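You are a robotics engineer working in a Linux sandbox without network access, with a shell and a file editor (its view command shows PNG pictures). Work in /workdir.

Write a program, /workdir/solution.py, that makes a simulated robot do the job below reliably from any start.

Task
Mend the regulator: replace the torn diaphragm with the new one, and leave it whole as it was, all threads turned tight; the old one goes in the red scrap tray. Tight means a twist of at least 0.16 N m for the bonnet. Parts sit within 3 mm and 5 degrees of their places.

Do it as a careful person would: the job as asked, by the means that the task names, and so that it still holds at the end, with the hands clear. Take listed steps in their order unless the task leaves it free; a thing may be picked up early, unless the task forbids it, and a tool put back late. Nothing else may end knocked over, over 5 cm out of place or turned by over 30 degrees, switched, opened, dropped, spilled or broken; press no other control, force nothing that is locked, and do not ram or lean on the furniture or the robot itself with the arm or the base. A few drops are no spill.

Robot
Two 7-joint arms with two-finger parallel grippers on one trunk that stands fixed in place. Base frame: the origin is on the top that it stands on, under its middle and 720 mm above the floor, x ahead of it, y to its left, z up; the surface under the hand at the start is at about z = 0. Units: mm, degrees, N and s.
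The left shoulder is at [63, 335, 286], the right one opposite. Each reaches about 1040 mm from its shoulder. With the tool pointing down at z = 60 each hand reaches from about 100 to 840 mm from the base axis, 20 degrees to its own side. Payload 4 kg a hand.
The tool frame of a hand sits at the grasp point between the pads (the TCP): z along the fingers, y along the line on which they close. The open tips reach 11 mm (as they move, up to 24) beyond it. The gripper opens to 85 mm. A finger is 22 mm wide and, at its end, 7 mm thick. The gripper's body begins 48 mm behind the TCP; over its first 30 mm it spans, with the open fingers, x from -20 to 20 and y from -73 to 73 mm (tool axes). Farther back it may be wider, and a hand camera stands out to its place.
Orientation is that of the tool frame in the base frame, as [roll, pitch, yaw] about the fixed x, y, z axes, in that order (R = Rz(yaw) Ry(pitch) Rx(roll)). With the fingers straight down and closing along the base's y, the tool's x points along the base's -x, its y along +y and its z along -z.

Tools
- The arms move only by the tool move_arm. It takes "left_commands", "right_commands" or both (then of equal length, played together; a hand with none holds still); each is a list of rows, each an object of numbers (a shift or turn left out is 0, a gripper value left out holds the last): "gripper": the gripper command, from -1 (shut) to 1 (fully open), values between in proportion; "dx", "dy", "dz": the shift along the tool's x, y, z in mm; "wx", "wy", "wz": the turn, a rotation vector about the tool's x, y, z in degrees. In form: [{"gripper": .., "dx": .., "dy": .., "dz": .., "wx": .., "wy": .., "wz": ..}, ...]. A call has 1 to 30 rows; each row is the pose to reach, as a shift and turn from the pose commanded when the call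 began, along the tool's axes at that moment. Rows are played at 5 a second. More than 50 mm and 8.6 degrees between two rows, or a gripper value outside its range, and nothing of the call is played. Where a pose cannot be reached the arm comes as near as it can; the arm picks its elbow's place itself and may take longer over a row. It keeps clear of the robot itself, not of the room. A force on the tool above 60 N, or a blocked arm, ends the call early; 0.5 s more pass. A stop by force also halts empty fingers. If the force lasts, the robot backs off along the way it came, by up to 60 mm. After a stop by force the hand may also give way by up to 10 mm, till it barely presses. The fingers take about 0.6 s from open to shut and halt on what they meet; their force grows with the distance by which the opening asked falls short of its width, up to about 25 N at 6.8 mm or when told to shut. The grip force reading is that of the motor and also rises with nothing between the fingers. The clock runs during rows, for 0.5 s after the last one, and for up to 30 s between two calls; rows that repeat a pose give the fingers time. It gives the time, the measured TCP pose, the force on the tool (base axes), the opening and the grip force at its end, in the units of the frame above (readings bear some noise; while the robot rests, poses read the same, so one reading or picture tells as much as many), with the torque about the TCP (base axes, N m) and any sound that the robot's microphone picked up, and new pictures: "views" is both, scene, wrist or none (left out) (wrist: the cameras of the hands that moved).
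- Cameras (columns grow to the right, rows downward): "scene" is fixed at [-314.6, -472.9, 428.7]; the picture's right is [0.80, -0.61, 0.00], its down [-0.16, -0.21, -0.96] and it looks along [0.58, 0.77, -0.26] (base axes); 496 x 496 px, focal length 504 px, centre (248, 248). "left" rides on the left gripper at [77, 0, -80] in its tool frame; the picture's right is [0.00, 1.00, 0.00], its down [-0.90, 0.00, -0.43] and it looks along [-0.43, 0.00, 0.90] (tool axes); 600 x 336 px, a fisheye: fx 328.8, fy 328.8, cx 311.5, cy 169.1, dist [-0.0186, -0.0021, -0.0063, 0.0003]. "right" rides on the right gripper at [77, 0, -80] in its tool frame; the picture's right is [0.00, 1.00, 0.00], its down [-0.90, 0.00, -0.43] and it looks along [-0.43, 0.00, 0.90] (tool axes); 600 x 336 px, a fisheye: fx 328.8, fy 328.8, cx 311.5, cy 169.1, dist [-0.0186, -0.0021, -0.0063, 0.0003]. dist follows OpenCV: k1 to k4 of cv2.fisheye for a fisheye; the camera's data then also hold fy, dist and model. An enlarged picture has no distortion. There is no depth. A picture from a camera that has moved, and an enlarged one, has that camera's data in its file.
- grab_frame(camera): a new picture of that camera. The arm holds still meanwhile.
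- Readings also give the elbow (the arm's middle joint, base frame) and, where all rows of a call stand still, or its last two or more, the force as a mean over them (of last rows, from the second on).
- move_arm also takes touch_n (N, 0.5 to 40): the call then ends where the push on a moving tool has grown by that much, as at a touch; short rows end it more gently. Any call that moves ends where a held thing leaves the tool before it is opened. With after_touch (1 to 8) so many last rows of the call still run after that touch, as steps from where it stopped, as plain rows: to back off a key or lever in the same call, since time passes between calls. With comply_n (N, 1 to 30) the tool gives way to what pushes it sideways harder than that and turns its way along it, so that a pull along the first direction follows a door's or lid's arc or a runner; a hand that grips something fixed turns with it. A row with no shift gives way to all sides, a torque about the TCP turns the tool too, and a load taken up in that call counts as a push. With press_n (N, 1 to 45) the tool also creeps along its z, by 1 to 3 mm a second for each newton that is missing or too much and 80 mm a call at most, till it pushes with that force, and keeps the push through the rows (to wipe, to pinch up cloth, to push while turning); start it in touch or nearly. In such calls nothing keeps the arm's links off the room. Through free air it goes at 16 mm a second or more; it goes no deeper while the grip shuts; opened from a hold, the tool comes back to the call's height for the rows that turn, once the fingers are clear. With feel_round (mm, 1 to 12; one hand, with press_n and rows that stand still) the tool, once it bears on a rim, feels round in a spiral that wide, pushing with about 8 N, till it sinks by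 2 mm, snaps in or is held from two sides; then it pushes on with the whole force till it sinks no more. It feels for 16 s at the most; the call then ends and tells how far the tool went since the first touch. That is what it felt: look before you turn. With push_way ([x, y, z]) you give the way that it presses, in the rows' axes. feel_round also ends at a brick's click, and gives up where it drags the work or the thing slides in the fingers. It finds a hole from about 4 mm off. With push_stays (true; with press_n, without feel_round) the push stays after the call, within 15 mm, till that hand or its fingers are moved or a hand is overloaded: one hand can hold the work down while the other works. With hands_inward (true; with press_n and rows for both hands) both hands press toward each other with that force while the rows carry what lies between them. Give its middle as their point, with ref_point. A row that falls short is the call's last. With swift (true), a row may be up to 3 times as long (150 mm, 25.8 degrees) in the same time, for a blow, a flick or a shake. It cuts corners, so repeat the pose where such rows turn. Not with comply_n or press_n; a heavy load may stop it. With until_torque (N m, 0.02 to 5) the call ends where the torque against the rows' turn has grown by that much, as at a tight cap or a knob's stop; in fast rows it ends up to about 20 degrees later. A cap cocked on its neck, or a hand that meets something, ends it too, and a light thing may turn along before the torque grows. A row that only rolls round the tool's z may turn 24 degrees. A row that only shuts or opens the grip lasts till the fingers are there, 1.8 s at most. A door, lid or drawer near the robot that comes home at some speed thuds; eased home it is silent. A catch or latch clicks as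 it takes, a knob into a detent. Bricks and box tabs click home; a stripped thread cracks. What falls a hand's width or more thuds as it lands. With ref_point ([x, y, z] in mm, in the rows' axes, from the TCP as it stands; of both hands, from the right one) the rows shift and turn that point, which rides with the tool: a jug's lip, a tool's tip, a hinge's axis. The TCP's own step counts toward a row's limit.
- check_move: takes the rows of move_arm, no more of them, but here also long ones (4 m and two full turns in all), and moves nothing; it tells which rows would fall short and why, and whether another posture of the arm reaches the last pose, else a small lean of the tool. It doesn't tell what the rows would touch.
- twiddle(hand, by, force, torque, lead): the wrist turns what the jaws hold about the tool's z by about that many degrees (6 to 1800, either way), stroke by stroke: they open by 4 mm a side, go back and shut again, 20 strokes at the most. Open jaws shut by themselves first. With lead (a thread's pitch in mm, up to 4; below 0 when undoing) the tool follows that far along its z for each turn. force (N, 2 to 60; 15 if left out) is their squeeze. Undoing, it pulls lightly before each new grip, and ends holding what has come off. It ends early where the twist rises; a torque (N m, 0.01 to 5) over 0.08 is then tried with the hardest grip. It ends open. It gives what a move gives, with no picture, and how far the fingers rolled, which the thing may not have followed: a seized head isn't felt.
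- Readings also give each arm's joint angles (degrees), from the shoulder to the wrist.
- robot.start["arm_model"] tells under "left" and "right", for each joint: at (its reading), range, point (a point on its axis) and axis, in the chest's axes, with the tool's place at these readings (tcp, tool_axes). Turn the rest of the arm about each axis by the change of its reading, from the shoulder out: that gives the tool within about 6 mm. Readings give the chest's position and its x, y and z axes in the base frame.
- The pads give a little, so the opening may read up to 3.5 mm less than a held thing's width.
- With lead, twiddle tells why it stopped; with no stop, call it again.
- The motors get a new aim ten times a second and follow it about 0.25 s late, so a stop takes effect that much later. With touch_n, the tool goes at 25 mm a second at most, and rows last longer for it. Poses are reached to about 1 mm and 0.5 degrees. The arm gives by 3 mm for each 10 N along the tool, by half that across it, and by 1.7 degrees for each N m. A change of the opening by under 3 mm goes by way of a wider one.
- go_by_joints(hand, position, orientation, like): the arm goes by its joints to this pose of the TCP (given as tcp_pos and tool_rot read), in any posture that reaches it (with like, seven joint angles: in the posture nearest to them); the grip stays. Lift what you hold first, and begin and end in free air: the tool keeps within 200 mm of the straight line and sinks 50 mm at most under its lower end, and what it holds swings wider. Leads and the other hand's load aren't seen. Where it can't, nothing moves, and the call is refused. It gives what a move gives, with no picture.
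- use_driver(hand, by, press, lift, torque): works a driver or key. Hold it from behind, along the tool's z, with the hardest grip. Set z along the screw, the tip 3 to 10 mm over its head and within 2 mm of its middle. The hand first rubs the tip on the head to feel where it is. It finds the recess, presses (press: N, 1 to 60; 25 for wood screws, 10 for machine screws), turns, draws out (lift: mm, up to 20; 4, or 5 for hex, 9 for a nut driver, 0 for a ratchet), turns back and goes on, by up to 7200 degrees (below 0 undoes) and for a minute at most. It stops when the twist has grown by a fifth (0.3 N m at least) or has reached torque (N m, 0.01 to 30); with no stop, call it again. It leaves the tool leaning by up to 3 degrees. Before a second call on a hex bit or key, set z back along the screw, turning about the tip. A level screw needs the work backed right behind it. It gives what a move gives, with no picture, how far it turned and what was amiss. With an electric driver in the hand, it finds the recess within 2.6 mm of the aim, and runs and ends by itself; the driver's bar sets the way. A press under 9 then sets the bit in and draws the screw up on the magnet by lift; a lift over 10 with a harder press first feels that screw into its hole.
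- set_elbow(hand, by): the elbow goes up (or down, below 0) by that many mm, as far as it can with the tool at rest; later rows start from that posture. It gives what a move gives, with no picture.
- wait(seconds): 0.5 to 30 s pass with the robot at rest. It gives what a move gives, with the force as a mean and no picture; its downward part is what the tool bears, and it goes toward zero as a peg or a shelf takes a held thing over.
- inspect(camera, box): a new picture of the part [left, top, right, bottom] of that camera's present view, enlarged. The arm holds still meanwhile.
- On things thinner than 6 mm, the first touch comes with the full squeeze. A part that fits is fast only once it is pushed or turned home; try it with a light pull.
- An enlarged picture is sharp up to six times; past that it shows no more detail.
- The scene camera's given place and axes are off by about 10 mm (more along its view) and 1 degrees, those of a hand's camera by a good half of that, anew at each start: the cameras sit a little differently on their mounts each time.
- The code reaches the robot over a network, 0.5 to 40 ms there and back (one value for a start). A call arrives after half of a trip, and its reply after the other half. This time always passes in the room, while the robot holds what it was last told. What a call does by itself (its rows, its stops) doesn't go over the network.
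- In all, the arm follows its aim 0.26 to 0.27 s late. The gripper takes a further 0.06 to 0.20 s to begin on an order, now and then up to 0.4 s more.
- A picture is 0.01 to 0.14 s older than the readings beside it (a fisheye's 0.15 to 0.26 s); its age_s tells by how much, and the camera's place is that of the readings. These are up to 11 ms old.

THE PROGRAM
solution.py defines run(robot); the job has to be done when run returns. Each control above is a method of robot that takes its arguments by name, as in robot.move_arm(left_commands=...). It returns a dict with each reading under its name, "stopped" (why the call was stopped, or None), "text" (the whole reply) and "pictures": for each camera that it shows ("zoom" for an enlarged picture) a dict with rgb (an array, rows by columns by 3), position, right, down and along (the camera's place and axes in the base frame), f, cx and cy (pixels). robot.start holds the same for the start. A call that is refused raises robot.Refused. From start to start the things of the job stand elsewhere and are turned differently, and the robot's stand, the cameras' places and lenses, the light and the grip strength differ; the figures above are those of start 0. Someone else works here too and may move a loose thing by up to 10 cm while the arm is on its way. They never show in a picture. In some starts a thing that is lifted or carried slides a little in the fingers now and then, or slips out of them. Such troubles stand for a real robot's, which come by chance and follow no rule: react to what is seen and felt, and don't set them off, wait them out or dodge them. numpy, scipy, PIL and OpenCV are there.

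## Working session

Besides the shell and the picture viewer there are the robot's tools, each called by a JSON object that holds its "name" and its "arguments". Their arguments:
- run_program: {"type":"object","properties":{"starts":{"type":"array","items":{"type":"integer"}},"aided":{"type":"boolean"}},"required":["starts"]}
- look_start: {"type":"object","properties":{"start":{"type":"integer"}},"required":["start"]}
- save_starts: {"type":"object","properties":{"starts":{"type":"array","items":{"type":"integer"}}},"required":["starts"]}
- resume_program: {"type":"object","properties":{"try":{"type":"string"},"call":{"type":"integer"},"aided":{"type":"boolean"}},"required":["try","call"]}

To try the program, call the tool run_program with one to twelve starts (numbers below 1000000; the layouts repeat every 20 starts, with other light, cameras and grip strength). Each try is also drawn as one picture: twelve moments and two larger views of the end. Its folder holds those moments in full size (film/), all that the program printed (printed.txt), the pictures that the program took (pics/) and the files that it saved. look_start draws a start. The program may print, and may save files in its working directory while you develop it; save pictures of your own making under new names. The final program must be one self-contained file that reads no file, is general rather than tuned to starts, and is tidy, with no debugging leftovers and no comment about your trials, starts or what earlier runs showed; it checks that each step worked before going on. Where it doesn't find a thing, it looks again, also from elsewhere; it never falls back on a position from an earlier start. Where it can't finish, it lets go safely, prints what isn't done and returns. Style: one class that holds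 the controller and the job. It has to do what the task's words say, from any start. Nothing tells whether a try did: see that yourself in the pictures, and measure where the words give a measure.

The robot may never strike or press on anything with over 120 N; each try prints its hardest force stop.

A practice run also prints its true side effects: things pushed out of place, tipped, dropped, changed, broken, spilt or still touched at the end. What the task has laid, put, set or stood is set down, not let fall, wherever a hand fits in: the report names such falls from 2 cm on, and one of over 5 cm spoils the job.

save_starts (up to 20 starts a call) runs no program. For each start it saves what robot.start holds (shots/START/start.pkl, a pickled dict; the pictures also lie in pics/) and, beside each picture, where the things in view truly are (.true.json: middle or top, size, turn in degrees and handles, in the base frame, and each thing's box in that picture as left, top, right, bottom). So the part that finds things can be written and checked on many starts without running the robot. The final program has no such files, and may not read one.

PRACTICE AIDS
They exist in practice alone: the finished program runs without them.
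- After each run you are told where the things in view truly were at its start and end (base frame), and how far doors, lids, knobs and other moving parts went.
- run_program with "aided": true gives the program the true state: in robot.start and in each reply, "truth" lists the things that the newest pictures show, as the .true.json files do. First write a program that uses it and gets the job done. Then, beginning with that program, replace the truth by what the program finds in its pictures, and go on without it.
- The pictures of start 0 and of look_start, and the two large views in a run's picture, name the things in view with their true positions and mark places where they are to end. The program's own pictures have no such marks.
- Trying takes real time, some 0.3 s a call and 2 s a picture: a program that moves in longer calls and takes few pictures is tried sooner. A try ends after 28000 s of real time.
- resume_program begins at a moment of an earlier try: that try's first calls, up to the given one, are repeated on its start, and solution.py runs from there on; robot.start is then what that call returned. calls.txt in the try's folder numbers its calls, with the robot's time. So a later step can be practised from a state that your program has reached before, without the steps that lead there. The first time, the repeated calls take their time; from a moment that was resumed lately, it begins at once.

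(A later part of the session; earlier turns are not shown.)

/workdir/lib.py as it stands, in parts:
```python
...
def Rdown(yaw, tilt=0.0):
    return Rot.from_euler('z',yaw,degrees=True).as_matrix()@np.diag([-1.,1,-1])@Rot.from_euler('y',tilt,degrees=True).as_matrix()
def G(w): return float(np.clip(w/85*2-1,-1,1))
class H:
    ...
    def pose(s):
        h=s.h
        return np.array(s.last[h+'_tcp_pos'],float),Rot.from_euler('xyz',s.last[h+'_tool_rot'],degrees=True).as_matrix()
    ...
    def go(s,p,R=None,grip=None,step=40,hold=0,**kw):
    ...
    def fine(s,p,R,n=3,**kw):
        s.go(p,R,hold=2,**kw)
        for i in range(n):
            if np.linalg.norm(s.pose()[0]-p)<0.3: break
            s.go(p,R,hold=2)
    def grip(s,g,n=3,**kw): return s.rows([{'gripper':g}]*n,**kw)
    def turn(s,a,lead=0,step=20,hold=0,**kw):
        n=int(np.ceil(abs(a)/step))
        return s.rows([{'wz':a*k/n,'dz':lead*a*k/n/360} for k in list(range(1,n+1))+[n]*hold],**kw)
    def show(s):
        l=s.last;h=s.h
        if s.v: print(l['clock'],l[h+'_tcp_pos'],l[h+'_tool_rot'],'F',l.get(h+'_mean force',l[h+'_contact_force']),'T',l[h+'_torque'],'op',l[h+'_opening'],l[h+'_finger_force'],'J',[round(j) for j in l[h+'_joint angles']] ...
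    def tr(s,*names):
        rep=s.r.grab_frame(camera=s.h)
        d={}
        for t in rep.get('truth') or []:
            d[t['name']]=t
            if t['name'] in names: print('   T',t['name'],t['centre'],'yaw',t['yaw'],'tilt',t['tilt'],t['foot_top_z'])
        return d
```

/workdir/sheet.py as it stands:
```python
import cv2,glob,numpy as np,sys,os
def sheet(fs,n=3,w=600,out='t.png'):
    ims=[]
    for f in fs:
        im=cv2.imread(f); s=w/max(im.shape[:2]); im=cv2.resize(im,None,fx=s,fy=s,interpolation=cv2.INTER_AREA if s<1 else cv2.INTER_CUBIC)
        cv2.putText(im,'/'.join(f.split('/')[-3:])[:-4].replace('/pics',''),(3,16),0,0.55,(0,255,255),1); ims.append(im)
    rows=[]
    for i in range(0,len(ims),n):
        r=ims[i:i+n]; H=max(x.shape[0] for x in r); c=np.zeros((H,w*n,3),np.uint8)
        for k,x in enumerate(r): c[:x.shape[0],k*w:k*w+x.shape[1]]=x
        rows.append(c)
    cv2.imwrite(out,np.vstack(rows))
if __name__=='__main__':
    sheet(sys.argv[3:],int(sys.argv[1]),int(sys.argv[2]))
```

View /workdir/t.png

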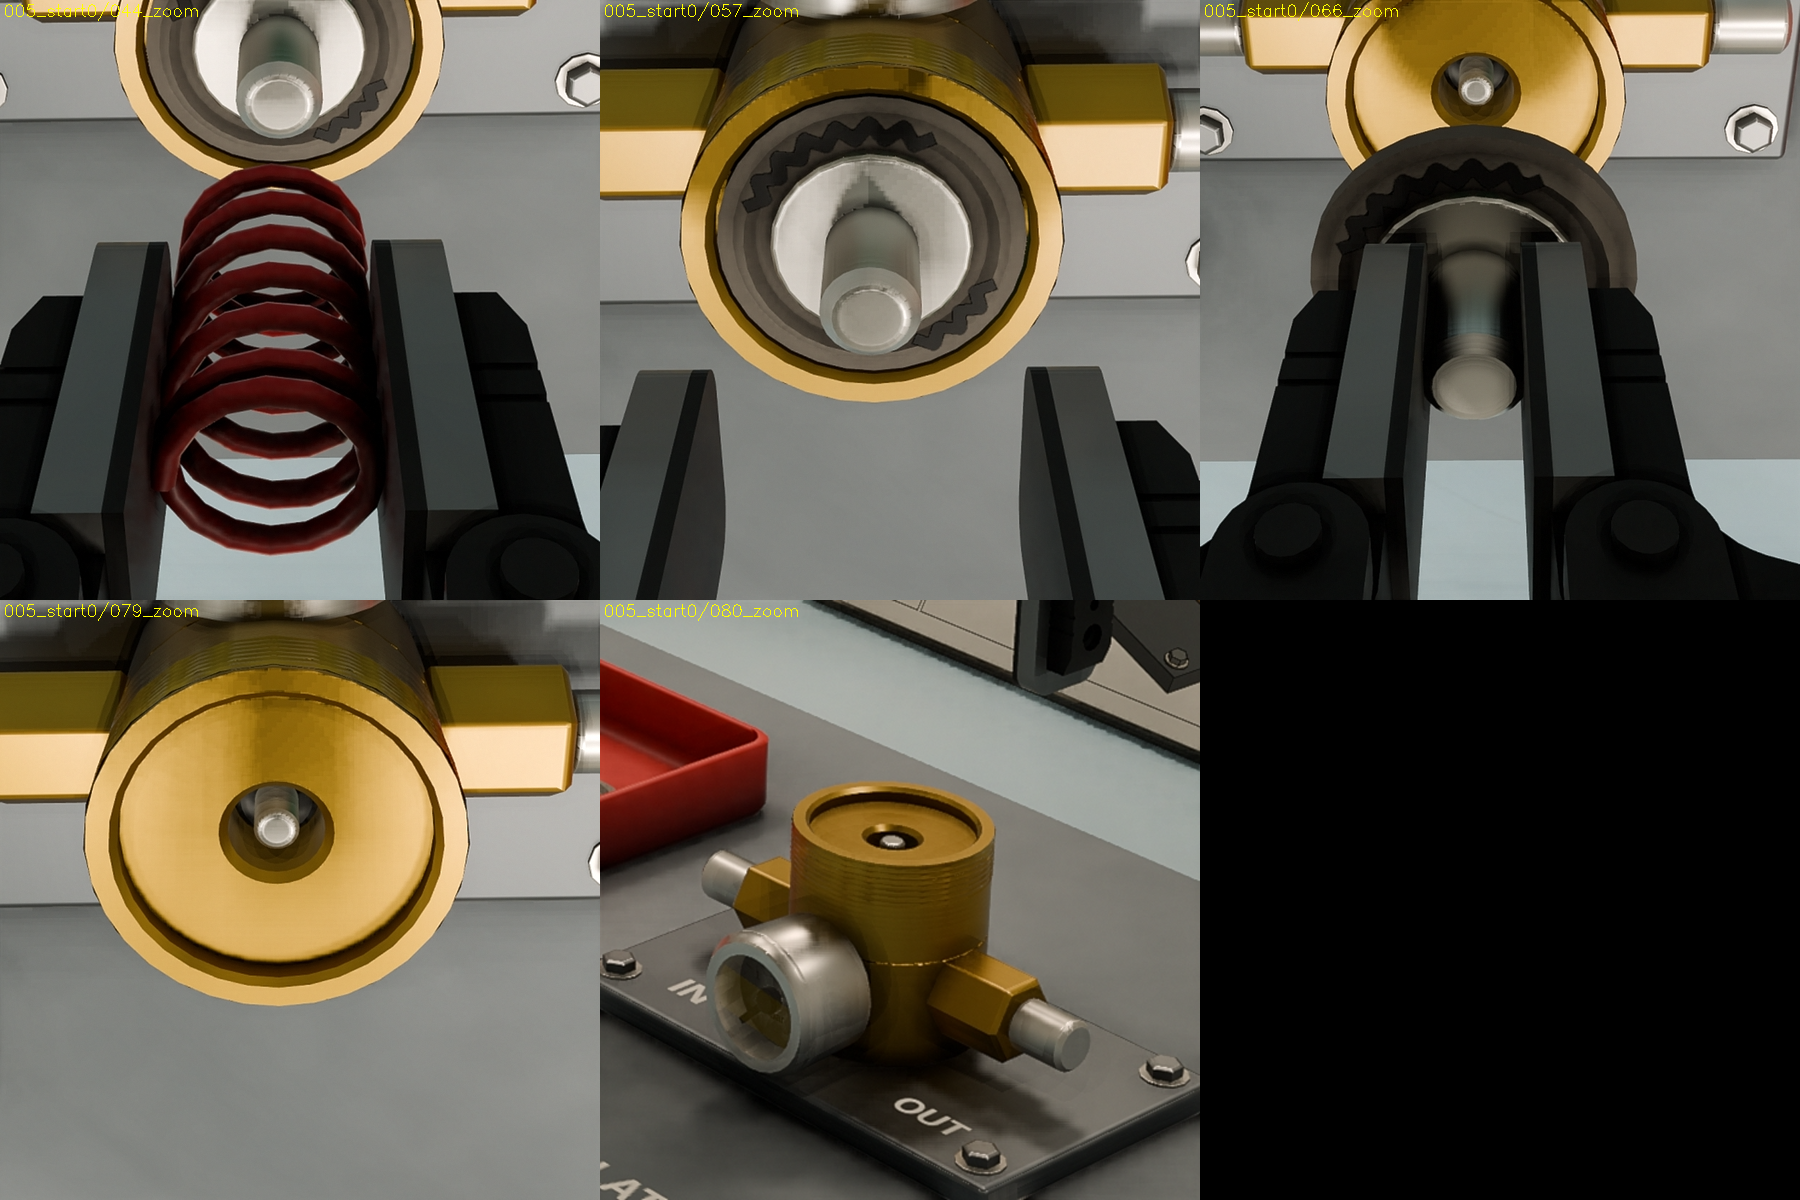

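```bash
cd /workdir; python3 - <<'EOF'
s=open('lib.py').read()
s=s.replace("""            if np.linalg.norm(s.pose()[0]-p)<0.3: break
            s.go(p,R,hold=2)""","""            if np.linalg.norm(s.pose()[0]-p)<0.5: break
            s.go(s.pose()[0]+0.5*(p-s.pose()[0]),hold=1)""")
s=s.replace("(l['stopped'] or '')[:90], [x for x in l['text'].split('\\n') if not x.startswith(('left_','right_','chest','clock','right joints','left joints'))]","*[x[:150].replace('the force on the tool changed by as much as was asked; the commanded pose now lies on the row\\'s line, as far along as the tool got','TOUCH') for x in [y.replace('the force on the tool changed by as much as was asked; the commanded pose now lies on the row\\'s line, as far along as the tool got','TOUCH') for y in l['text'].split('\\n')] if not x.startswith(('left_','right_','chest','clock','right joints','left joints'))]")
open('lib.py','w').write(s)
EOF
cat > probe.py <<'EOF'
def run(robot):
    h=H(robot,'right'); R=Rdown(0); A=np.array; R2=Rdown(-135)
    h.v=False
    h.go([200,70,200],Rdown(-70),grip=G(30)); h.go([77,70,150],R2); h.tr('diaphragm')
    h.fine(A([77,70,60.]),R2); robot.inspect(camera='right',box=[240,120,390,270])
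    h.fine(A([77,70,32.5]),R2); h.v=True; h.grip(-1); h.v=False
    h.go([77,70,130],R2,step=20,hold=2); h.tr('diaphragm'); robot.inspect(camera='right',box=[230,140,400,310])
    h.go([295,65,130],R)
    for dx in (0,1,2,3,4):
        h.v=False
        h.fine(A([295+dx,65,99.]),R); h.v=True; print('dx',dx); h.show()
        h.go(h.pose()[0]+[0,0,-14],step=1,touch_n=4); h.tr('diaphragm')
        if dx==3: robot.inspect(camera='right',box=[230,140,400,310])
        h.v=False
        h.go(h.pose()[0]+[0,0,10])
    h.fine(A([295,65,99.]),R);h.v=True;h.go(h.pose()[0]+[0,0,-14],step=1,touch_n=4)
    h.grip(G(30)); h.go([295,65,125],R); h.tr('diaphragm'); robot.inspect(camera='right',box=[240,120,390,270])
    h.v=False
    h.go([371,-30,125],R,grip=G(40)); h.fine(A([371,-30,40.]),R); h.grip(-1); h.go([371,-30,140],R); h.go([295,65,135],R)
    for dx in (0,1,2,3,4):
        h.v=False
        h.fine(A([295+dx,65,124.]),R); h.v=True; print('dx',dx); h.show()
        h.go(h.pose()[0]+[0,0,-26],step=1,touch_n=3); h.tr('diaphragm','range spring')
        h.v=False
        h.go([295+dx,65,126.])
    h.fine(A([295,65,124.]),R);h.v=True;h.go(h.pose()[0]+[0,0,-26],step=1,touch_n=3)
    h.grip(G(40)); h.go([295,65,150],R); h.tr('diaphragm','range spring'); robot.inspect(camera='right',box=[240,100,390,250])
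    h.v=False
    h.go([295,-80,150],R,grip=G(60)); h.fine(A([295,-80,54.]),R); h.grip(-1); h.go([295,-80,175],R); h.go([295,65,175],R)
    robot.inspect(camera='right',box=[200,110,420,330])
    for dx in (0,1,2,3,4):
        h.v=False
        h.fine(A([295+dx,65,122.]),R); h.v=True; print('dx',dx); h.show()
        h.go(h.pose()[0]+[0,0,-20],step=1,touch_n=4); h.tr('bonnet')
        h.v=False
        h.go([295+dx,65,123.])
    h.fine(A([295,65,122.]),R);h.v=True;h.go(h.pose()[0]+[0,0,-20],step=1,touch_n=4); h.tr('bonnet')
EOF
cat lib.py probe.py > solution.py
```

```text
(no output)
```

{"name": "resume_program", "arguments": {"try": "005_start0", "call": 66, "aided": true}}

```text
start 0: the program ran to its end; ended at 375 s after 150 calls; force stops 0; side effects: rg bonnet is still touched; picture: runs/006_start0/film.png
truly, at the start (base frame, mm): diaphragm middle [77.0, 70.0, 11.0], turned -137.0 degrees; bonnet middle [295.0, 65.0, 88.0], turned -90.0 degrees; red scrap tray top [320.0, 230.0, 4.0], turned -90.0 degrees; dust cap middle [595.0, 600.0, 355.0], turned 0.0 degrees; gas meter middle [660.0, 585.0, 220.0], turned 0.0 degrees; dust cap middle [725.0, 600.0, 355.0], turned 0.0 degrees; regulator leaflet middle [593.0, 140.0, 133.0], turned -92.0 degrees; pulse sensor middle [230.0, -230.0, 28.0], turned -90.0 degrees; scrap tray middle [320.0, 230.0, 12.0], turned -90.0 degrees
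truly, at the end (base frame, mm): diaphragm middle [161.0, 40.0, 11.0], turned -127.0 degrees; range spring middle [296.0, 65.0, 78.0], turned -92.0 degrees; bonnet middle [295.0, 65.0, 93.0], turned -90.0 degrees; torn diaphragm middle [320.0, 215.0, 15.0], turned -90.0 degrees; red scrap tray top [320.0, 230.0, 4.0], turned -90.0 degrees; scrap tray middle [320.0, 230.0, 12.0], turned -90.0 degrees; dust cap middle [595.0, 600.0, 355.0], turned 0.0 degrees; regulator leaflet middle [593.0, 140.0, 133.0], turned -92.0 degrees; gas meter middle [660.0, 585.0, 220.0], turned 0.0 degrees; pulse sensor middle [230.0, -230.0, 28.0], turned -90.0 degrees; dust cap middle [725.0, 600.0, 355.0], turned 0.0 degrees; yellow hose plug middle [144.0, 432.0, 8.0], turned -90.0 degrees
8, 65.1, 98.4] [179.9, 0.2, -179.7] F [0.05, -0.19, -0.06] T [0.0, -0.02, 0.0] op 40.1 0.1 J [30, 45, -48, 100, 40, 54, 86]
324.3 [295.1, 65.4, 149.3] [-179.8, -0.1, 179.8] F [0.2, -0.1, -0.6] T [0.0, 0.0, 0.02] op 40.1 0.0 J [28, 41, -52, 96, 36, 61, 89]
   T diaphragm [161.0, 40.0, 11.0] yaw -127.0 tilt 0 [0.0, 22.0]
   T range spring [294.0, 65.0, 78.0] yaw -90.0 tilt 0 [58.0, 98.0]
dx 0
337.6 [295.0, 64.8, 122.2] [-179.9, 0.0, 180.0] F [-0.2, 0.6, -1.8] T [0.0, 0.0, 0.0] op 32.5 24.7 J [28, 43, -51, 98, 39, 58, 87]
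341.1 [294.9, 65.0, 109.7] [-179.9, 0.0, 180.0] F [-0.6, -0.2, 1.1] T [0.01, -0.01, -0.03] op 32.5 24.6 J [29, 44, -50, 99, 40, 56, 86] stopped in row 15 (right hand): TOUCH
   T bonnet [295.0, 65.0, 93.0] yaw -90.0 tilt 0 [56.0, 130.0]
dx 1
343.2 [296.2, 65.2, 122.4] [-179.9, 0.0, 180.0] F [-0.22, -0.17, -1.42] T [-0.03, -0.04, 0.05] op 32.5 24.9 J [28, 43, -51, 98, 39, 58, 87]
345.4 [295.7, 64.6, 115.9] [-179.9, -0.1, 180.0] F [-0.5, 0.6, -1.6] T [-0.01, 0.01, -0.01] op 32.5 24.3 J [28, 44, -50, 98, 39, 57, 87] stopped in row 9 (right hand): TOUCH
   T bonnet [296.0, 65.0, 98.0] yaw -90.0 tilt 0 [61.0, 135.0]
dx 2
350.1 [296.8, 65.6, 121.8] [-179.9, 0.0, 180.0] F [-0.7, 0.7, -1.9] T [0.01, 0.01, 0.01] op 32.5 24.7 J [28, 43, -51, 98, 39, 58, 87]
352.4 [296.5, 64.8, 116.9] [-179.9, 0.0, 180.0] F [0.9, 0.9, -0.3] T [0.01, 0.0, -0.02] op 32.5 25.0 J [28, 44, -50, 98, 39, 57, 87] stopped in row 9 (right hand): TOUCH
   T bonnet [297.0, 65.0, 99.0] yaw -90.0 tilt 0 [62.0, 136.0]
dx 3
357.1 [297.5, 64.8, 121.9] [-179.9, 0.0, 180.0] F [0.8, -0.5, -0.4] T [0.02, -0.01, 0.04] op 32.5 24.7 J [28, 43, -51, 98, 39, 58, 87]
359.3 [298.6, 64.8, 117.1] [-179.9, 0.0, 180.0] F [-0.4, -0.2, 0.3] T [0.01, 0.07, 0.01] op 32.5 24.7 J [28, 44, -50, 98, 39, 57, 87] stopped in row 8 (right hand): TOUCH
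   T bonnet [299.0, 65.0, 99.0] yaw -90.0 tilt 0 [62.0, 136.0]
dx 4
364.0 [299.1, 64.4, 121.6] [-179.9, -0.1, 180.0] F [-0.2, 1.2, -1.8] T [-0.02, -0.03, 0.01] op 32.5 24.7 J [28, 43, -50, 98, 39, 58, 88]
366.2 [299.1, 64.5, 117.2] [180.0, -0.1, 180.0] F [0.3, 0.5, 0.3] T [0.04, 0.03, -0.02] op 32.5 24.7 J [28, 44, -50, 98, 39, 57, 87] stopped in row 9 (right hand): TOUCH
   T bonnet [299.0, 65.0, 99.0] yaw -91.0 tilt 0 [62.0, 136.0]
374.5 [294.5, 64.9, 110.9] [-179.9, 0.0, 180.0] F [0.0, 0.1, 0.6] T [-0.01, -0.03, 0.02] op 32.5 24.7 J [29, 44, -50, 99, 40, 56, 86] stopped in row 15 (right hand): TOUCH
   T bonnet [295.0, 65.0, 93.0] yaw -90.0 tilt 0 [56.0, 130.0]
```

```bash
cd /workdir; d=$(ls -d runs/* | tail -1); cat $d/printed.txt | cut -c1-230; python3 sheet.py 3 500 $d/pics/*zoom.png; tail -2 $d/calls.txt
```

```text
   T diaphragm [77.0, 70.0, 11.0] yaw -137.0 tilt 0 [0.0, 22.0]
199.6 [77.1, 70.1, 32.2] [-179.6, 0.0, 45.0] F [0.01, 0.21, 0.13] T [-0.02, 0.02, -0.02] op 0.0 20.5 J [79, 38, -11, 115, 14, 28, -56]
   T diaphragm [161.0, 40.0, 11.0] yaw -127.0 tilt 0 [0.0, 22.0]
dx 0
209.6 [295.2, 64.6, 99.3] [180.0, 0.2, 179.8] F [-0.4, 0.6, -1.1] T [0.01, 0.01, 0.0] op 0.0 20.2 J [29, 45, -49, 100, 41, 55, 85]
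212.9 [295.7, 64.5, 84.8] [-180.0, 0.2, -179.9] F [-0.2, 0.3, 0.2] T [0.0, -0.03, 0.08] op 0.0 20.2 J [30, 46, -48, 100, 42, 53, 84]
   T diaphragm [161.0, 40.0, 11.0] yaw -127.0 tilt 0 [0.0, 22.0]
dx 1
215.7 [296.1, 64.6, 98.8] [-180.0, 0.2, 179.8] F [-0.3, 0.3, 0.5] T [-0.01, 0.0, -0.03] op 0.0 20.6 J [29, 45, -49, 100, 41, 55, 85]
219.1 [295.4, 64.9, 85.3] [-180.0, 0.2, 179.8] F [0.4, 0.6, -0.1] T [0.0, -0.01, -0.03] op 0.0 19.7 J [30, 46, -48, 100, 42, 53, 84]
   T diaphragm [161.0, 40.0, 11.0] yaw -127.0 tilt 0 [0.0, 22.0]
dx 2
221.0 [297.1, 65.3, 98.7] [-179.9, 0.1, -179.7] F [0.03, 0.04, 0.01] T [0.0, 0.01, 0.0] op 0.0 20.0 J [29, 45, -49, 99, 41, 55, 86]
224.5 [296.5, 64.8, 84.3] [-179.9, 0.1, -179.7] F [-0.5, 0.0, -0.6] T [-0.01, 0.01, -0.01] op 0.0 19.9 J [30, 46, -48, 100, 42, 53, 85]
   T diaphragm [161.0, 40.0, 11.0] yaw -127.0 tilt 0 [0.0, 22.0]
dx 3
229.2 [298.0, 65.5, 98.7] [-179.9, 0.1, 179.8] F [0.3, 0.4, -0.5] T [0.0, 0.01, 0.02] op 0.0 20.5 J [29, 45, -49, 99, 41, 55, 86]
232.5 [298.1, 64.6, 84.9] [-179.9, 0.1, 179.8] F [0.5, 0.6, 0.3] T [-0.06, 0.01, -0.03] op 0.0 20.0 J [30, 46, -48, 100, 42, 53, 85]
   T diaphragm [161.0, 40.0, 11.0] yaw -127.0 tilt 0 [0.0, 22.0]
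dx 4
237.2 [299.2, 65.1, 99.6] [179.8, -0.3, 179.8] F [0.3, 0.4, 0.2] T [0.01, -0.04, 0.0] op 0.0 19.4 J [29, 45, -49, 99, 40, 55, 86]
240.6 [299.5, 64.6, 85.1] [179.8, -0.3, 179.8] F [-0.4, -0.1, 0.1] T [0.01, 0.0, 0.03] op 0.0 20.5 J [29, 46, -48, 100, 42, 53, 85]
   T diaphragm [161.0, 40.0, 11.0] yaw -127.0 tilt 0 [0.0, 22.0]
246.9 [295.1, 64.7, 84.8] [-179.9, 0.1, -179.7] F [0.1, -0.4, -0.2] T [0.04, -0.01, -0.02] op 0.0 20.4 J [30, 46, -48, 100, 42, 53, 85]
248.5 [295.0, 64.9, 85.8] [-179.9, 0.1, -179.7] F [-0.09, 0.04, 1.32] T [0.03, 0.02, 0.03] op 30.1 0.1 J [30, 46, -48, 100, 42, 53, 85]
249.2 [294.2, 65.5, 124.1] [-179.8, -0.1, 179.8] F [0.9, 1.0, -0.1] T [-0.02, 0.0, 0.02] op 30.1 0.1 J [28, 43, -50, 98, 38, 58, 87]
   T diaphragm [161.0, 40.0, 11.0] yaw -127.0 tilt 0 [0.0, 22.0]
dx 0
262.9 [295.8, 65.5, 124.5] [-179.7, -0.2, -179.7] F [-0.4, -1.0, 0.5] T [0.0, 0.0, -0.01] op 20.9 24.4 J [28, 43, -51, 98, 38, 59, 88]
268.6 [295.6, 65.9, 98.4] [-179.7, -0.1, -179.7] F [-0.6, 0.6, 0.5] T [0.02, -0.03, 0.0] op 20.9 24.5 J [29, 45, -49, 99, 41, 55, 86]
   T diaphragm [161.0, 40.0, 11.0] yaw -127.0 tilt 0 [0.0, 22.0]
   T range spring [295.0, 66.0, 78.0] yaw -90.0 tilt 0 [58.0, 98.0]
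dx 1
273.4 [296.4, 64.8, 124.5] [179.9, 0.2, 179.8] F [0.5, 0.6, -0.3] T [0.02, 0.03, 0.0] op 20.9 24.6 J [28, 43, -50, 98, 38, 58, 87]
279.3 [295.9, 64.7, 98.4] [179.9, 0.1, 179.8] F [-0.5, 0.0, 0.7] T [0.01, 0.03, -0.01] op 20.9 24.5 J [29, 45, -48, 100, 41, 54, 85]
   T diaphragm [161.0, 40.0, 11.0] yaw -127.0 tilt 0 [0.0, 22.0]
   T range spring [295.0, 65.0, 78.0] yaw -90.0 tilt 0 [58.0, 98.0]
dx 2
284.0 [297.5, 65.5, 124.7] [179.9, 0.2, 179.8] F [0.6, -0.7, 0.0] T [-0.02, 0.02, 0.05] op 20.9 24.6 J [28, 43, -50, 98, 38, 58, 87]
289.9 [296.0, 65.5, 99.3] [179.9, 0.2, 179.8] F [0.7, 0.4, -0.3] T [-0.05, -0.01, 0.05] op 20.9 24.9 J [29, 45, -48, 100, 41, 54, 86]
   T diaphragm [161.0, 40.0, 11.0] yaw -127.0 tilt 0 [0.0, 22.0]
   T range spring [296.0, 65.0, 79.0] yaw -90.0 tilt 0 [59.0, 99.0]
dx 3
294.6 [298.1, 65.3, 124.3] [180.0, -0.5, -179.7] F [0.1, 0.0, 0.0] T [-0.01, -0.02, 0.01] op 20.9 24.9 J [28, 43, -51, 97, 38, 58, 88]
300.5 [297.7, 65.4, 99.1] [180.0, -0.5, -179.7] F [-0.1, -0.5, -0.7] T [0.01, -0.03, -0.01] op 20.9 23.9 J [29, 45, -49, 99, 40, 55, 87]
   T diaphragm [161.0, 40.0, 11.0] yaw -127.0 tilt 0 [0.0, 22.0]
   T range spring [297.0, 65.0, 79.0] yaw -90.0 tilt 0 [59.0, 99.0]
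dx 4
305.2 [298.6, 65.5, 123.3] [179.9, 0.2, 179.8] F [-0.3, 0.1, 0.0] T [-0.04, -0.04, 0.04] op 20.9 24.9 J [28, 43, -50, 98, 38, 58, 88]
311.2 [298.7, 64.6, 98.5] [-180.0, 0.2, 179.8] F [0.1, -0.9, 3.1] T [-0.03, 0.02, 0.04] op 20.9 25.1 J [29, 45, -48, 100, 40, 54, 86]
   T diaphragm [161.0, 40.0, 11.0] yaw -127.0 tilt 0 [0.0, 22.0]
   T range spring [298.0, 65.0, 78.0] yaw -90.0 tilt 0 [58.0, 98.0]
321.8 [293.9, 65.8, 98.5] [179.9, 0.2, -179.7] F [0.3, -0.7, -0.1] T [0.0, 0.01, -0.03] op 20.9 24.9 J [30, 45, -48, 100, 40, 54, 86]
323.3 [294.8, 65.1, 98.4] [179.9, 0.2, -179.7] F [0.05, -0.19, -0.06] T [0.0, -0.02, 0.0] op 40.1 0.1 J [30, 45, -48, 100, 40, 54, 86]
324.3 [295.1, 65.4, 149.3] [-179.8, -0.1, 179.8] F [0.2, -0.1, -0.6] T [0.0, 0.0, 0.02] op 40.1 0.0 J [28, 41, -52, 96, 36, 61, 89]
   T diaphragm [161.0, 40.0, 11.0] yaw -127.0 tilt 0 [0.0, 22.0]
   T range spring [294.0, 65.0, 78.0] yaw -90.0 tilt 0 [58.0, 98.0]
dx 0
337.6 [295.0, 64.8, 122.2] [-179.9, 0.0, 180.0] F [-0.2, 0.6, -1.8] T [0.0, 0.0, 0.0] op 32.5 24.7 J [28, 43, -51, 98, 39, 58, 87]
341.1 [294.9, 65.0, 109.7] [-179.9, 0.0, 180.0] F [-0.6, -0.2, 1.1] T [0.01, -0.01, -0.03] op 32.5 24.6 J [29, 44, -50, 99, 40, 56, 86] stopped in row 15 (right hand): TOUCH
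   T bonnet [295.0, 65.0, 93.0] yaw -90.0 tilt 0 [56.0, 130.0]
dx 1
343.2 [296.2, 65.2, 122.4] [-179.9, 0.0, 180.0] F [-0.22, -0.17, -1.42] T [-0.03, -0.04, 0.05] op 32.5 24.9 J [28, 43, -51, 98, 39, 58, 87]
345.4 [295.7, 64.6, 115.9] [-179.9, -0.1, 180.0] F [-0.5, 0.6, -1.6] T [-0.01, 0.01, -0.01] op 32.5 24.3 J [28, 44, -50, 98, 39, 57, 87] stopped in row 9 (right hand): TOUCH
   T bonnet [296.0, 65.0, 98.0] yaw -90.0 tilt 0 [61.0, 135.0]
dx 2
350.1 [296.8, 65.6, 121.8] [-179.9, 0.0, 180.0] F [-0.7, 0.7, -1.9] T [0.01, 0.01, 0.01] op 32.5 24.7 J [28, 43, -51, 98, 39, 58, 87]
352.4 [296.5, 64.8, 116.9] [-179.9, 0.0, 180.0] F [0.9, 0.9, -0.3] T [0.01, 0.0, -0.02] op 32.5 25.0 J [28, 44, -50, 98, 39, 57, 87] stopped in row 9 (right hand): TOUCH
   T bonnet [297.0, 65.0, 99.0] yaw -90.0 tilt 0 [62.0, 136.0]
dx 3
357.1 [297.5, 64.8, 121.9] [-179.9, 0.0, 180.0] F [0.8, -0.5, -0.4] T [0.02, -0.01, 0.04] op 32.5 24.7 J [28, 43, -51, 98, 39, 58, 87]
359.3 [298.6, 64.8, 117.1] [-179.9, 0.0, 180.0] F [-0.4, -0.2, 0.3] T [0.01, 0.07, 0.01] op 32.5 24.7 J [28, 44, -50, 98, 39, 57, 87] stopped in row 8 (right hand): TOUCH
   T bonnet [299.0, 65.0, 99.0] yaw -90.0 tilt 0 [62.0, 136.0]
dx 4
364.0 [299.1, 64.4, 121.6] [-179.9, -0.1, 180.0] F [-0.2, 1.2, -1.8] T [-0.02, -0.03, 0.01] op 32.5 24.7 J [28, 43, -50, 98, 39, 58, 88]
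366.2 [299.1, 64.5, 117.2] [180.0, -0.1, 180.0] F [0.3, 0.5, 0.3] T [0.04, 0.03, -0.02] op 32.5 24.7 J [28, 44, -50, 98, 39, 57, 87] stopped in row 9 (right hand): TOUCH
   T bonnet [299.0, 65.0, 99.0] yaw -91.0 tilt 0 [62.0, 136.0]
374.5 [294.5, 64.9, 110.9] [-179.9, 0.0, 180.0] F [0.0, 0.1, 0.6] T [-0.01, -0.03, 0.02] op 32.5 24.7 J [29, 44, -50, 99, 40, 56, 86] stopped in row 15 (right hand): TOUCH
   T bonnet [295.0, 65.0, 93.0] yaw -90.0 tilt 0 [56.0, 130.0]
215 374.5 s move_arm
216 374.6 s grab_frame
```

View /workdir/t.png

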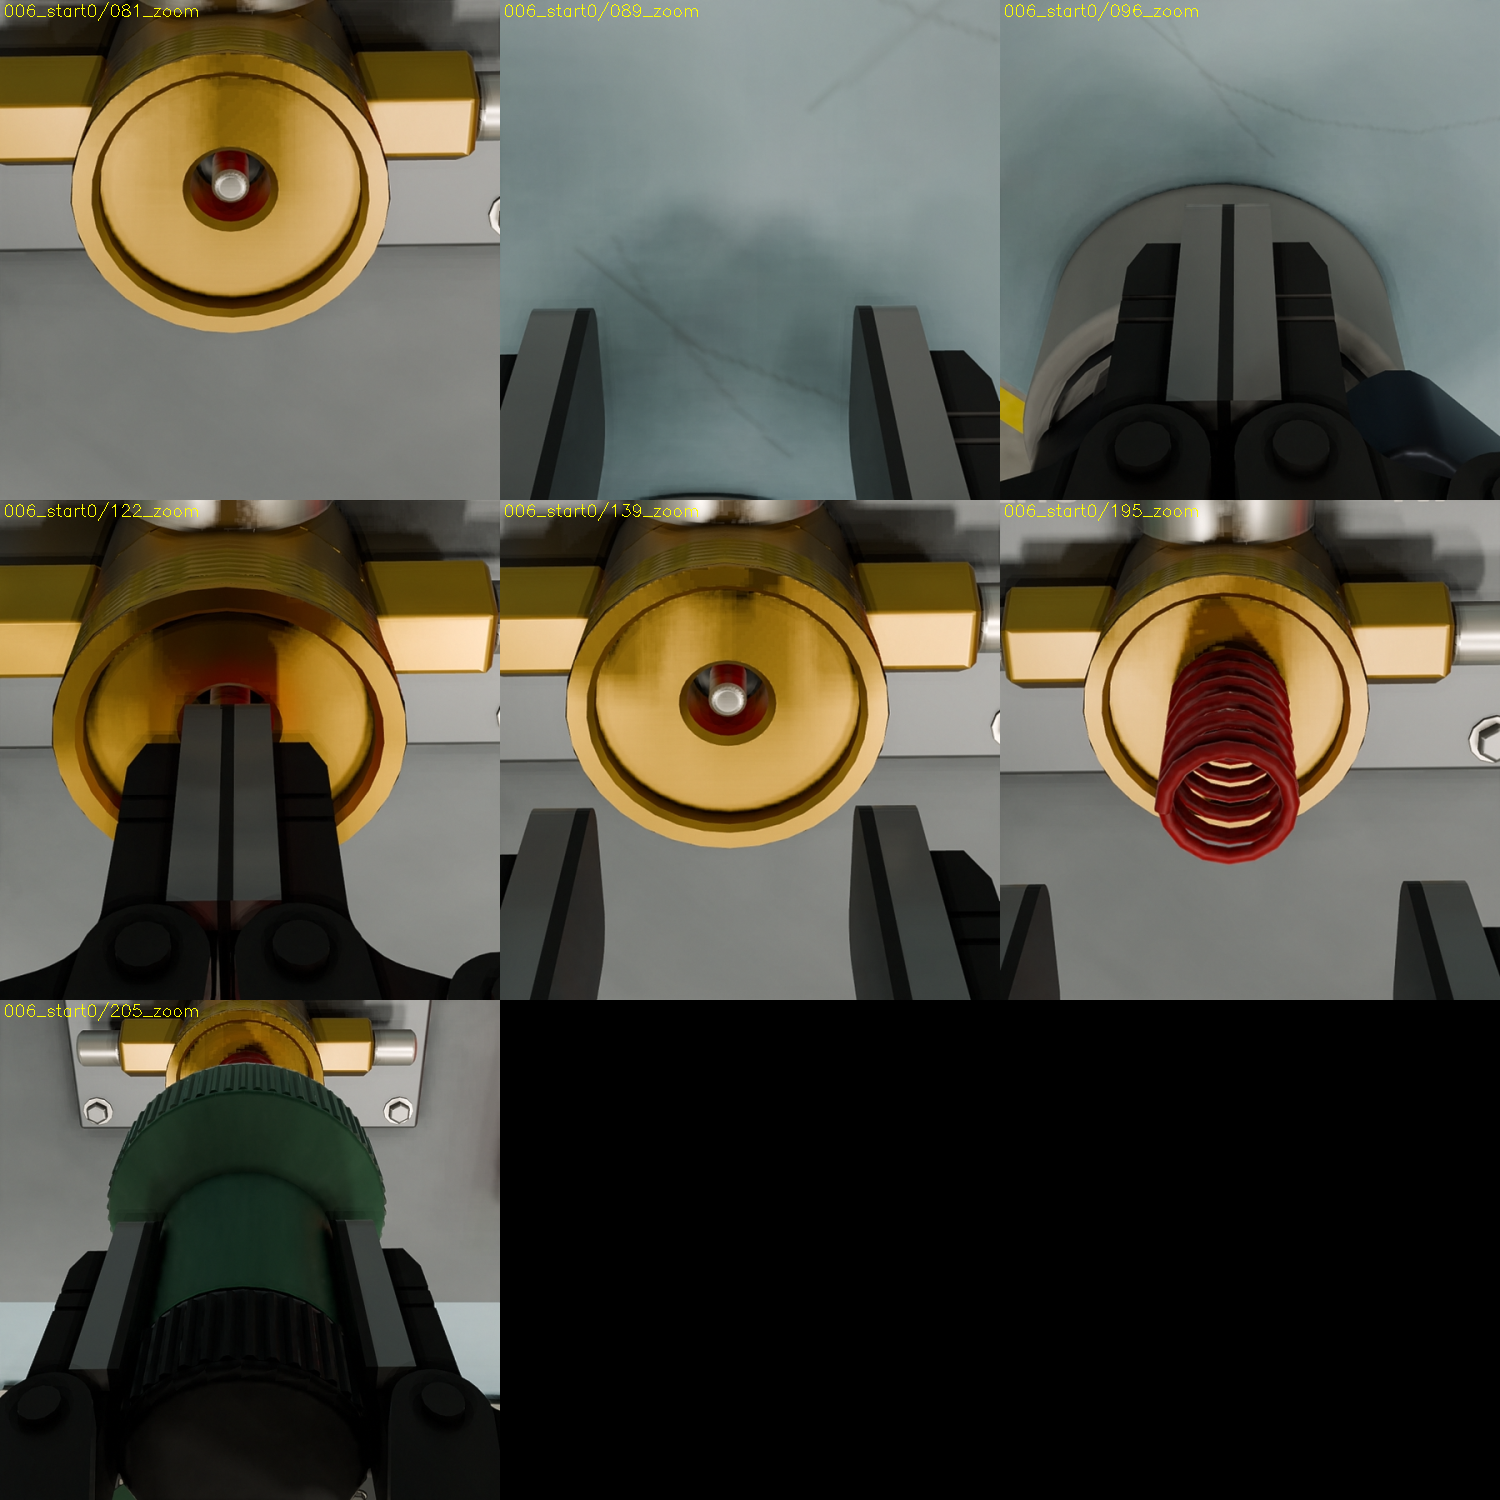

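```bash
cd /workdir; cat > probe.py <<'EOF'
def run(robot):
    h=H(robot,'right'); R=Rdown(0); A=np.array
    def rng(): print([l for l in h.last['text'].split('\n') if 'allow' in l])
    def regrip(a):
        h.v=False; h.grip(G(50),2); h.turn(a,step=23); h.go([295,65,h.pose()[0][2]],hold=1); h.grip(-1,3); h.v=True; h.show(); rng()
    h.go(h.pose()[0]+[0,0,-0.5],hold=3); rng()
    regrip(-60)
    for k in range(5):
        for j in range(3):
            r=h.turn(90,lead=2,step=15,until_torque=0.25,hold=0); 
            if r['stopped']: break
        h.tr('bonnet','range spring')
        if r['stopped']: break
        regrip(-270)
    for j in range(12):
        h.turn(3,hold=3); 
    h.tr('bonnet','range spring')
EOF
cat lib.py probe.py > solution.py
```

```text
(no output)
```

{"name": "resume_program", "arguments": {"try": "006_start0", "call": 215, "aided": true}}

```text
start 0: the program ran to its end; ended at 453 s after 52 calls; force stops 0; side effects: rg bonnet is still touched; picture: runs/007_start0/film.png
truly, at the start (base frame, mm): diaphragm middle [77.0, 70.0, 11.0], turned -137.0 degrees; bonnet middle [295.0, 65.0, 88.0], turned -90.0 degrees; red scrap tray top [320.0, 230.0, 4.0], turned -90.0 degrees; dust cap middle [595.0, 600.0, 355.0], turned 0.0 degrees; gas meter middle [660.0, 585.0, 220.0], turned 0.0 degrees; dust cap middle [725.0, 600.0, 355.0], turned 0.0 degrees; regulator leaflet middle [593.0, 140.0, 133.0], turned -92.0 degrees; pulse sensor middle [230.0, -230.0, 28.0], turned -90.0 degrees; scrap tray middle [320.0, 230.0, 12.0], turned -90.0 degrees
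truly, at the end (base frame, mm): poppet middle [295.0, 65.0, 47.0], turned -90.0 degrees; diaphragm middle [161.0, 40.0, 11.0], turned -127.0 degrees; range spring middle [297.0, 65.0, 78.0], turned -90.0 degrees; bonnet middle [295.0, 65.0, 88.0], turned -91.0 degrees; torn diaphragm middle [320.0, 215.0, 15.0], turned -90.0 degrees; red scrap tray top [320.0, 230.0, 4.0], turned -90.0 degrees; scrap tray middle [320.0, 230.0, 12.0], turned -90.0 degrees; dust cap middle [595.0, 600.0, 355.0], turned 0.0 degrees; regulator leaflet middle [593.0, 140.0, 133.0], turned -92.0 degrees; gas meter middle [660.0, 585.0, 220.0], turned 0.0 degrees; pulse sensor middle [230.0, -230.0, 28.0], turned -90.0 degrees; dust cap middle [725.0, 600.0, 355.0], turned 0.0 degrees; yellow hose plug middle [144.0, 432.0, 8.0], turned -90.0 degrees
0, 78.0] yaw -90.0 tilt 0 [58.0, 98.0]
   T bonnet [295.0, 65.0, 88.0] yaw -86.0 tilt 0 [51.0, 125.0]
435.2 [294.7, 64.1, 105.8] [-179.9, 0.0, -119.9] F [1.28, -0.86, 0.07] T [0.03, 0.03, 0.04] op 32.7 24.7 J [20, 57, -72, 99, 58, 70, 132]
["right joints allow a turn about the tool's z of: [360.0, -50.0]"]
436.2 [294.8, 64.3, 105.3] [-179.9, -0.2, -129.9] F [0.7, -0.1, -0.4] T [-0.06, -0.16, -0.21] op 32.7 24.5 J [22, 54, -66, 99, 54, 66, 125] stopped in row 3 (right hand): the torque grew by the amount asked; the commanded pose is now the measured one
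   T range spring [297.0, 65.0, 78.0] yaw -90.0 tilt 0 [58.0, 98.0]
   T bonnet [295.0, 65.0, 88.0] yaw -81.0 tilt 0 [51.0, 125.0]
437.5 [294.8, 64.4, 105.3] [-179.9, -0.2, -131.6] F [-0.85, -2.97, 0.72] T [0.04, -0.03, 0.24] op 32.7 24.2 J [22, 53, -66, 99, 54, 66, 124]
438.9 [294.8, 64.4, 105.3] [-179.9, -0.2, -134.3] F [-1.22, -3.0, 0.48] T [0.02, 0.0, 0.29] op 32.7 24.3 J [22, 53, -65, 99, 53, 65, 121]
440.2 [294.8, 64.4, 105.3] [-179.9, -0.2, -137.5] F [-0.68, -3.21, 0.69] T [0.01, 0.0, 0.27] op 32.7 24.2 J [23, 53, -64, 99, 52, 65, 119]
441.5 [294.9, 64.5, 105.3] [-179.9, -0.3, -140.4] F [-0.22, -2.4, 0.92] T [0.0, -0.01, 0.39] op 32.7 24.1 J [23, 52, -64, 99, 52, 64, 116]
442.8 [295.4, 65.2, 105.4] [-180.0, -0.3, -143.3] F [0.74, -0.13, 0.22] T [0.0, 0.05, 0.41] op 32.7 25.0 J [23, 52, -63, 99, 51, 64, 114]
445.0 [295.0, 64.9, 105.4] [-179.9, -0.3, -146.5] F [-0.74, -0.9, -0.12] T [-0.03, -0.02, 0.27] op 32.7 24.3 J [23, 52, -62, 99, 51, 63, 111]
446.3 [295.6, 65.3, 105.5] [179.9, -0.3, -149.7] F [-0.72, -2.13, -2.36] T [0.02, 0.04, 0.27] op 32.7 24.8 J [24, 51, -62, 99, 50, 63, 108]
447.6 [296.1, 65.5, 105.6] [179.9, -0.3, -152.8] F [0.23, -0.52, -0.72] T [-0.03, 0.0, 0.26] op 32.7 24.8 J [24, 51, -61, 99, 50, 62, 106]
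448.9 [295.4, 65.2, 105.8] [-180.0, -0.3, -155.7] F [-0.79, -0.84, -2.51] T [-0.08, -0.01, 0.24] op 32.7 25.1 J [24, 50, -60, 99, 49, 62, 103]
450.3 [295.8, 65.3, 105.9] [-180.0, -0.3, -158.8] F [-0.02, 0.44, -3.04] T [0.01, -0.01, 0.24] op 32.7 25.5 J [24, 50, -60, 99, 48, 62, 101]
451.6 [296.0, 65.2, 105.8] [-180.0, -0.3, -161.7] F [0.73, -0.73, -0.84] T [0.03, 0.01, 0.22] op 32.7 24.5 J [24, 50, -59, 99, 48, 61, 98]
452.9 [295.9, 65.1, 105.9] [-180.0, -0.3, -164.8] F [0.38, -0.55, 0.08] T [-0.04, -0.01, 0.13] op 32.7 23.9 J [25, 49, -58, 99, 47, 61, 96]
   T range spring [297.0, 65.0, 78.0] yaw -90.0 tilt 0 [58.0, 98.0]
   T bonnet [295.0, 65.0, 88.0] yaw -91.0 tilt 0 [51.0, 125.0]
```

```bash
cd /workdir; d=$(ls -d runs/* | tail -1); cat $d/printed.txt | cut -c1-260
```

```text
376.3 [294.2, 64.9, 111.8] [180.0, 0.1, 179.9] F [-0.05, -0.13, 0.07] T [-0.04, -0.02, -0.01] op 32.8 24.4 J [29, 44, -49, 99, 39, 56, 87]
["right joints allow a turn about the tool's z of: [350.0, -110.0]"]
381.1 [294.9, 64.9, 111.3] [-180.0, 0.0, -120.1] F [0.25, -0.14, 0.02] T [0.0, -0.01, 0.0] op 32.8 24.7 J [19, 66, -85, 98, 67, 82, 125]
["right joints allow a turn about the tool's z of: [360.0, -50.0]"]
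382.9 [295.0, 64.9, 110.8] [180.0, -0.4, 149.5] F [-1.0, -2.4, 0.8] T [0.07, 0.07, 0.02] op 32.8 25.0 J [43, 36, -25, 99, 19, 48, 74]
384.7 [295.1, 64.7, 110.7] [-179.9, -0.1, 59.8] F [-0.9, -1.6, -1.2] T [-0.07, 0.01, -0.03] op 32.8 24.9 J [69, 34, 15, 101, -11, 47, 11]
386.5 [295.1, 64.7, 110.3] [-179.9, -0.1, -30.4] F [0.4, -4.3, -0.2] T [0.05, 0.0, 0.03] op 32.8 24.4 J [86, 38, 42, 101, -32, 53, -61]
   T range spring [297.0, 65.0, 78.0] yaw -90.0 tilt 0 [58.0, 98.0]
   T bonnet [295.0, 65.0, 91.0] yaw 0.0 tilt 0 [54.0, 128.0]
394.9 [295.2, 65.0, 110.3] [179.8, 0.0, -120.1] F [0.64, -0.56, 0.37] T [-0.02, -0.07, -0.04] op 32.7 25.4 J [20, 57, -73, 99, 58, 70, 132]
["right joints allow a turn about the tool's z of: [360.0, -50.0]"]
396.6 [295.2, 64.8, 109.9] [179.8, -0.1, 149.6] F [1.5, 1.5, 0.5] T [0.06, 0.1, 0.0] op 32.7 24.9 J [53, 34, -9, 100, 7, 46, 84]
398.5 [295.0, 64.7, 109.5] [180.0, -0.2, 59.7] F [1.9, 1.8, -0.1] T [-0.01, -0.01, 0.05] op 32.7 24.5 J [76, 35, 25, 101, -19, 48, 18]
400.4 [295.0, 64.9, 109.2] [-179.9, 0.0, -30.3] F [1.8, 1.3, 0.2] T [-0.02, 0.02, 0.02] op 32.7 25.0 J [91, 41, 50, 102, -38, 56, -55]
   T range spring [297.0, 65.0, 78.0] yaw -90.0 tilt 0 [58.0, 98.0]
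   T bonnet [295.0, 65.0, 90.0] yaw 89.0 tilt 0 [53.0, 127.0]
408.2 [294.7, 64.4, 108.6] [179.8, 0.0, -120.2] F [1.46, -0.98, 0.26] T [0.01, -0.05, -0.01] op 32.8 25.5 J [21, 55, -68, 99, 55, 67, 134]
["right joints allow a turn about the tool's z of: [360.0, -50.0]"]
410.0 [294.4, 65.2, 108.1] [179.9, 0.0, 149.6] F [3.1, -0.9, 0.0] T [-0.11, -0.01, 0.02] op 32.8 24.9 J [56, 34, -5, 100, 4, 46, 87]
411.9 [295.2, 65.4, 107.7] [179.9, -0.1, 59.8] F [1.9, -2.0, 2.0] T [-0.07, 0.1, 0.02] op 32.8 25.1 J [74, 35, 22, 101, -17, 48, 16]
413.7 [295.7, 64.4, 107.5] [-179.9, -0.1, -30.3] F [2.2, -5.2, 1.4] T [-0.05, 0.07, 0.04] op 32.8 24.9 J [90, 41, 48, 102, -36, 54, -56]
   T range spring [297.0, 65.0, 78.0] yaw -90.0 tilt 0 [58.0, 98.0]
   T bonnet [295.0, 65.0, 89.0] yaw 179.0 tilt 0 [52.0, 126.0]
422.0 [294.7, 64.5, 107.1] [180.0, 0.2, -119.9] F [0.05, 0.19, -0.04] T [0.0, -0.02, 0.01] op 32.8 24.7 J [20, 60, -76, 99, 62, 73, 129]
["right joints allow a turn about the tool's z of: [360.0, -50.0]"]
423.7 [294.7, 65.0, 106.7] [179.9, -0.4, 149.8] F [0.2, 0.6, 0.7] T [0.11, 0.09, -0.06] op 32.8 24.3 J [50, 35, -14, 100, 10, 46, 82]
425.6 [295.3, 65.2, 106.2] [-179.9, -0.3, 59.5] F [2.7, 2.5, 0.1] T [0.01, 0.01, 0.01] op 32.8 24.1 J [75, 35, 24, 101, -19, 47, 17]
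427.4 [294.2, 65.3, 105.8] [-179.9, 0.0, -29.7] F [-1.4, 0.8, 0.7] T [-0.05, -0.05, 0.14] op 32.8 24.5 J [90, 41, 49, 102, -38, 55, -55]
   T range spring [297.0, 65.0, 78.0] yaw -90.0 tilt 0 [58.0, 98.0]
   T bonnet [295.0, 65.0, 88.0] yaw -86.0 tilt 0 [51.0, 125.0]
435.2 [294.7, 64.1, 105.8] [-179.9, 0.0, -119.9] F [1.28, -0.86, 0.07] T [0.03, 0.03, 0.04] op 32.7 24.7 J [20, 57, -72, 99, 58, 70, 132]
["right joints allow a turn about the tool's z of: [360.0, -50.0]"]
436.2 [294.8, 64.3, 105.3] [-179.9, -0.2, -129.9] F [0.7, -0.1, -0.4] T [-0.06, -0.16, -0.21] op 32.7 24.5 J [22, 54, -66, 99, 54, 66, 125] stopped in row 3 (right hand): the torque grew by the amount asked; the commanded pose is now the measured one
   T range spring [297.0, 65.0, 78.0] yaw -90.0 tilt 0 [58.0, 98.0]
   T bonnet [295.0, 65.0, 88.0] yaw -81.0 tilt 0 [51.0, 125.0]
437.5 [294.8, 64.4, 105.3] [-179.9, -0.2, -131.6] F [-0.85, -2.97, 0.72] T [0.04, -0.03, 0.24] op 32.7 24.2 J [22, 53, -66, 99, 54, 66, 124]
438.9 [294.8, 64.4, 105.3] [-179.9, -0.2, -134.3] F [-1.22, -3.0, 0.48] T [0.02, 0.0, 0.29] op 32.7 24.3 J [22, 53, -65, 99, 53, 65, 121]
440.2 [294.8, 64.4, 105.3] [-179.9, -0.2, -137.5] F [-0.68, -3.21, 0.69] T [0.01, 0.0, 0.27] op 32.7 24.2 J [23, 53, -64, 99, 52, 65, 119]
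441.5 [294.9, 64.5, 105.3] [-179.9, -0.3, -140.4] F [-0.22, -2.4, 0.92] T [0.0, -0.01, 0.39] op 32.7 24.1 J [23, 52, -64, 99, 52, 64, 116]
442.8 [295.4, 65.2, 105.4] [-180.0, -0.3, -143.3] F [0.74, -0.13, 0.22] T [0.0, 0.05, 0.41] op 32.7 25.0 J [23, 52, -63, 99, 51, 64, 114]
445.0 [295.0, 64.9, 105.4] [-179.9, -0.3, -146.5] F [-0.74, -0.9, -0.12] T [-0.03, -0.02, 0.27] op 32.7 24.3 J [23, 52, -62, 99, 51, 63, 111]
446.3 [295.6, 65.3, 105.5] [179.9, -0.3, -149.7] F [-0.72, -2.13, -2.36] T [0.02, 0.04, 0.27] op 32.7 24.8 J [24, 51, -62, 99, 50, 63, 108]
447.6 [296.1, 65.5, 105.6] [179.9, -0.3, -152.8] F [0.23, -0.52, -0.72] T [-0.03, 0.0, 0.26] op 32.7 24.8 J [24, 51, -61, 99, 50, 62, 106]
448.9 [295.4, 65.2, 105.8] [-180.0, -0.3, -155.7] F [-0.79, -0.84, -2.51] T [-0.08, -0.01, 0.24] op 32.7 25.1 J [24, 50, -60, 99, 49, 62, 103]
450.3 [295.8, 65.3, 105.9] [-180.0, -0.3, -158.8] F [-0.02, 0.44, -3.04] T [0.01, -0.01, 0.24] op 32.7 25.5 J [24, 50, -60, 99, 48, 62, 101]
451.6 [296.0, 65.2, 105.8] [-180.0, -0.3, -161.7] F [0.73, -0.73, -0.84] T [0.03, 0.01, 0.22] op 32.7 24.5 J [24, 50, -59, 99, 48, 61, 98]
452.9 [295.9, 65.1, 105.9] [-180.0, -0.3, -164.8] F [0.38, -0.55, 0.08] T [-0.04, -0.01, 0.13] op 32.7 23.9 J [25, 49, -58, 99, 47, 61, 96]
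   T range spring [297.0, 65.0, 78.0] yaw -90.0 tilt 0 [58.0, 98.0]
   T bonnet [295.0, 65.0, 88.0] yaw -91.0 tilt 0 [51.0, 125.0]
```

```bash
cd /workdir; python3 - <<'EOF'
s=open('lib.py').read()
s+='''
    def t(s,*names):
        for t in s.last.get('truth') or []:
            if t['name'] in names: print('   T',t['name'],t['centre'],'yaw',t['yaw'],'tilt',t['tilt'],t['foot_top_z'])
    def tw(s,**kw):
        s.last=s.r.twiddle(hand=s.h,**kw); print(kw); s.show(); s.t('bonnet')
'''
open('lib.py','w').write(s)
EOF
cat > probe.py <<'EOF'
def run(robot):
    h=H(robot,'right'); R=Rdown(0); A=np.array
    h.tr('bonnet')
    h.tw(by=700,lead=1.5,torque=0.25)
    h.tw(by=700,lead=1.5,torque=0.25)
    for tq in (0.25,0.35,0.5,0.7,1.0,1.5):
        h.tw(by=90,lead=1.5,torque=tq)
        if 'crack' in h.last['text']: break
EOF
cat lib.py probe.py > solution.py
```

```text
(no output)
```

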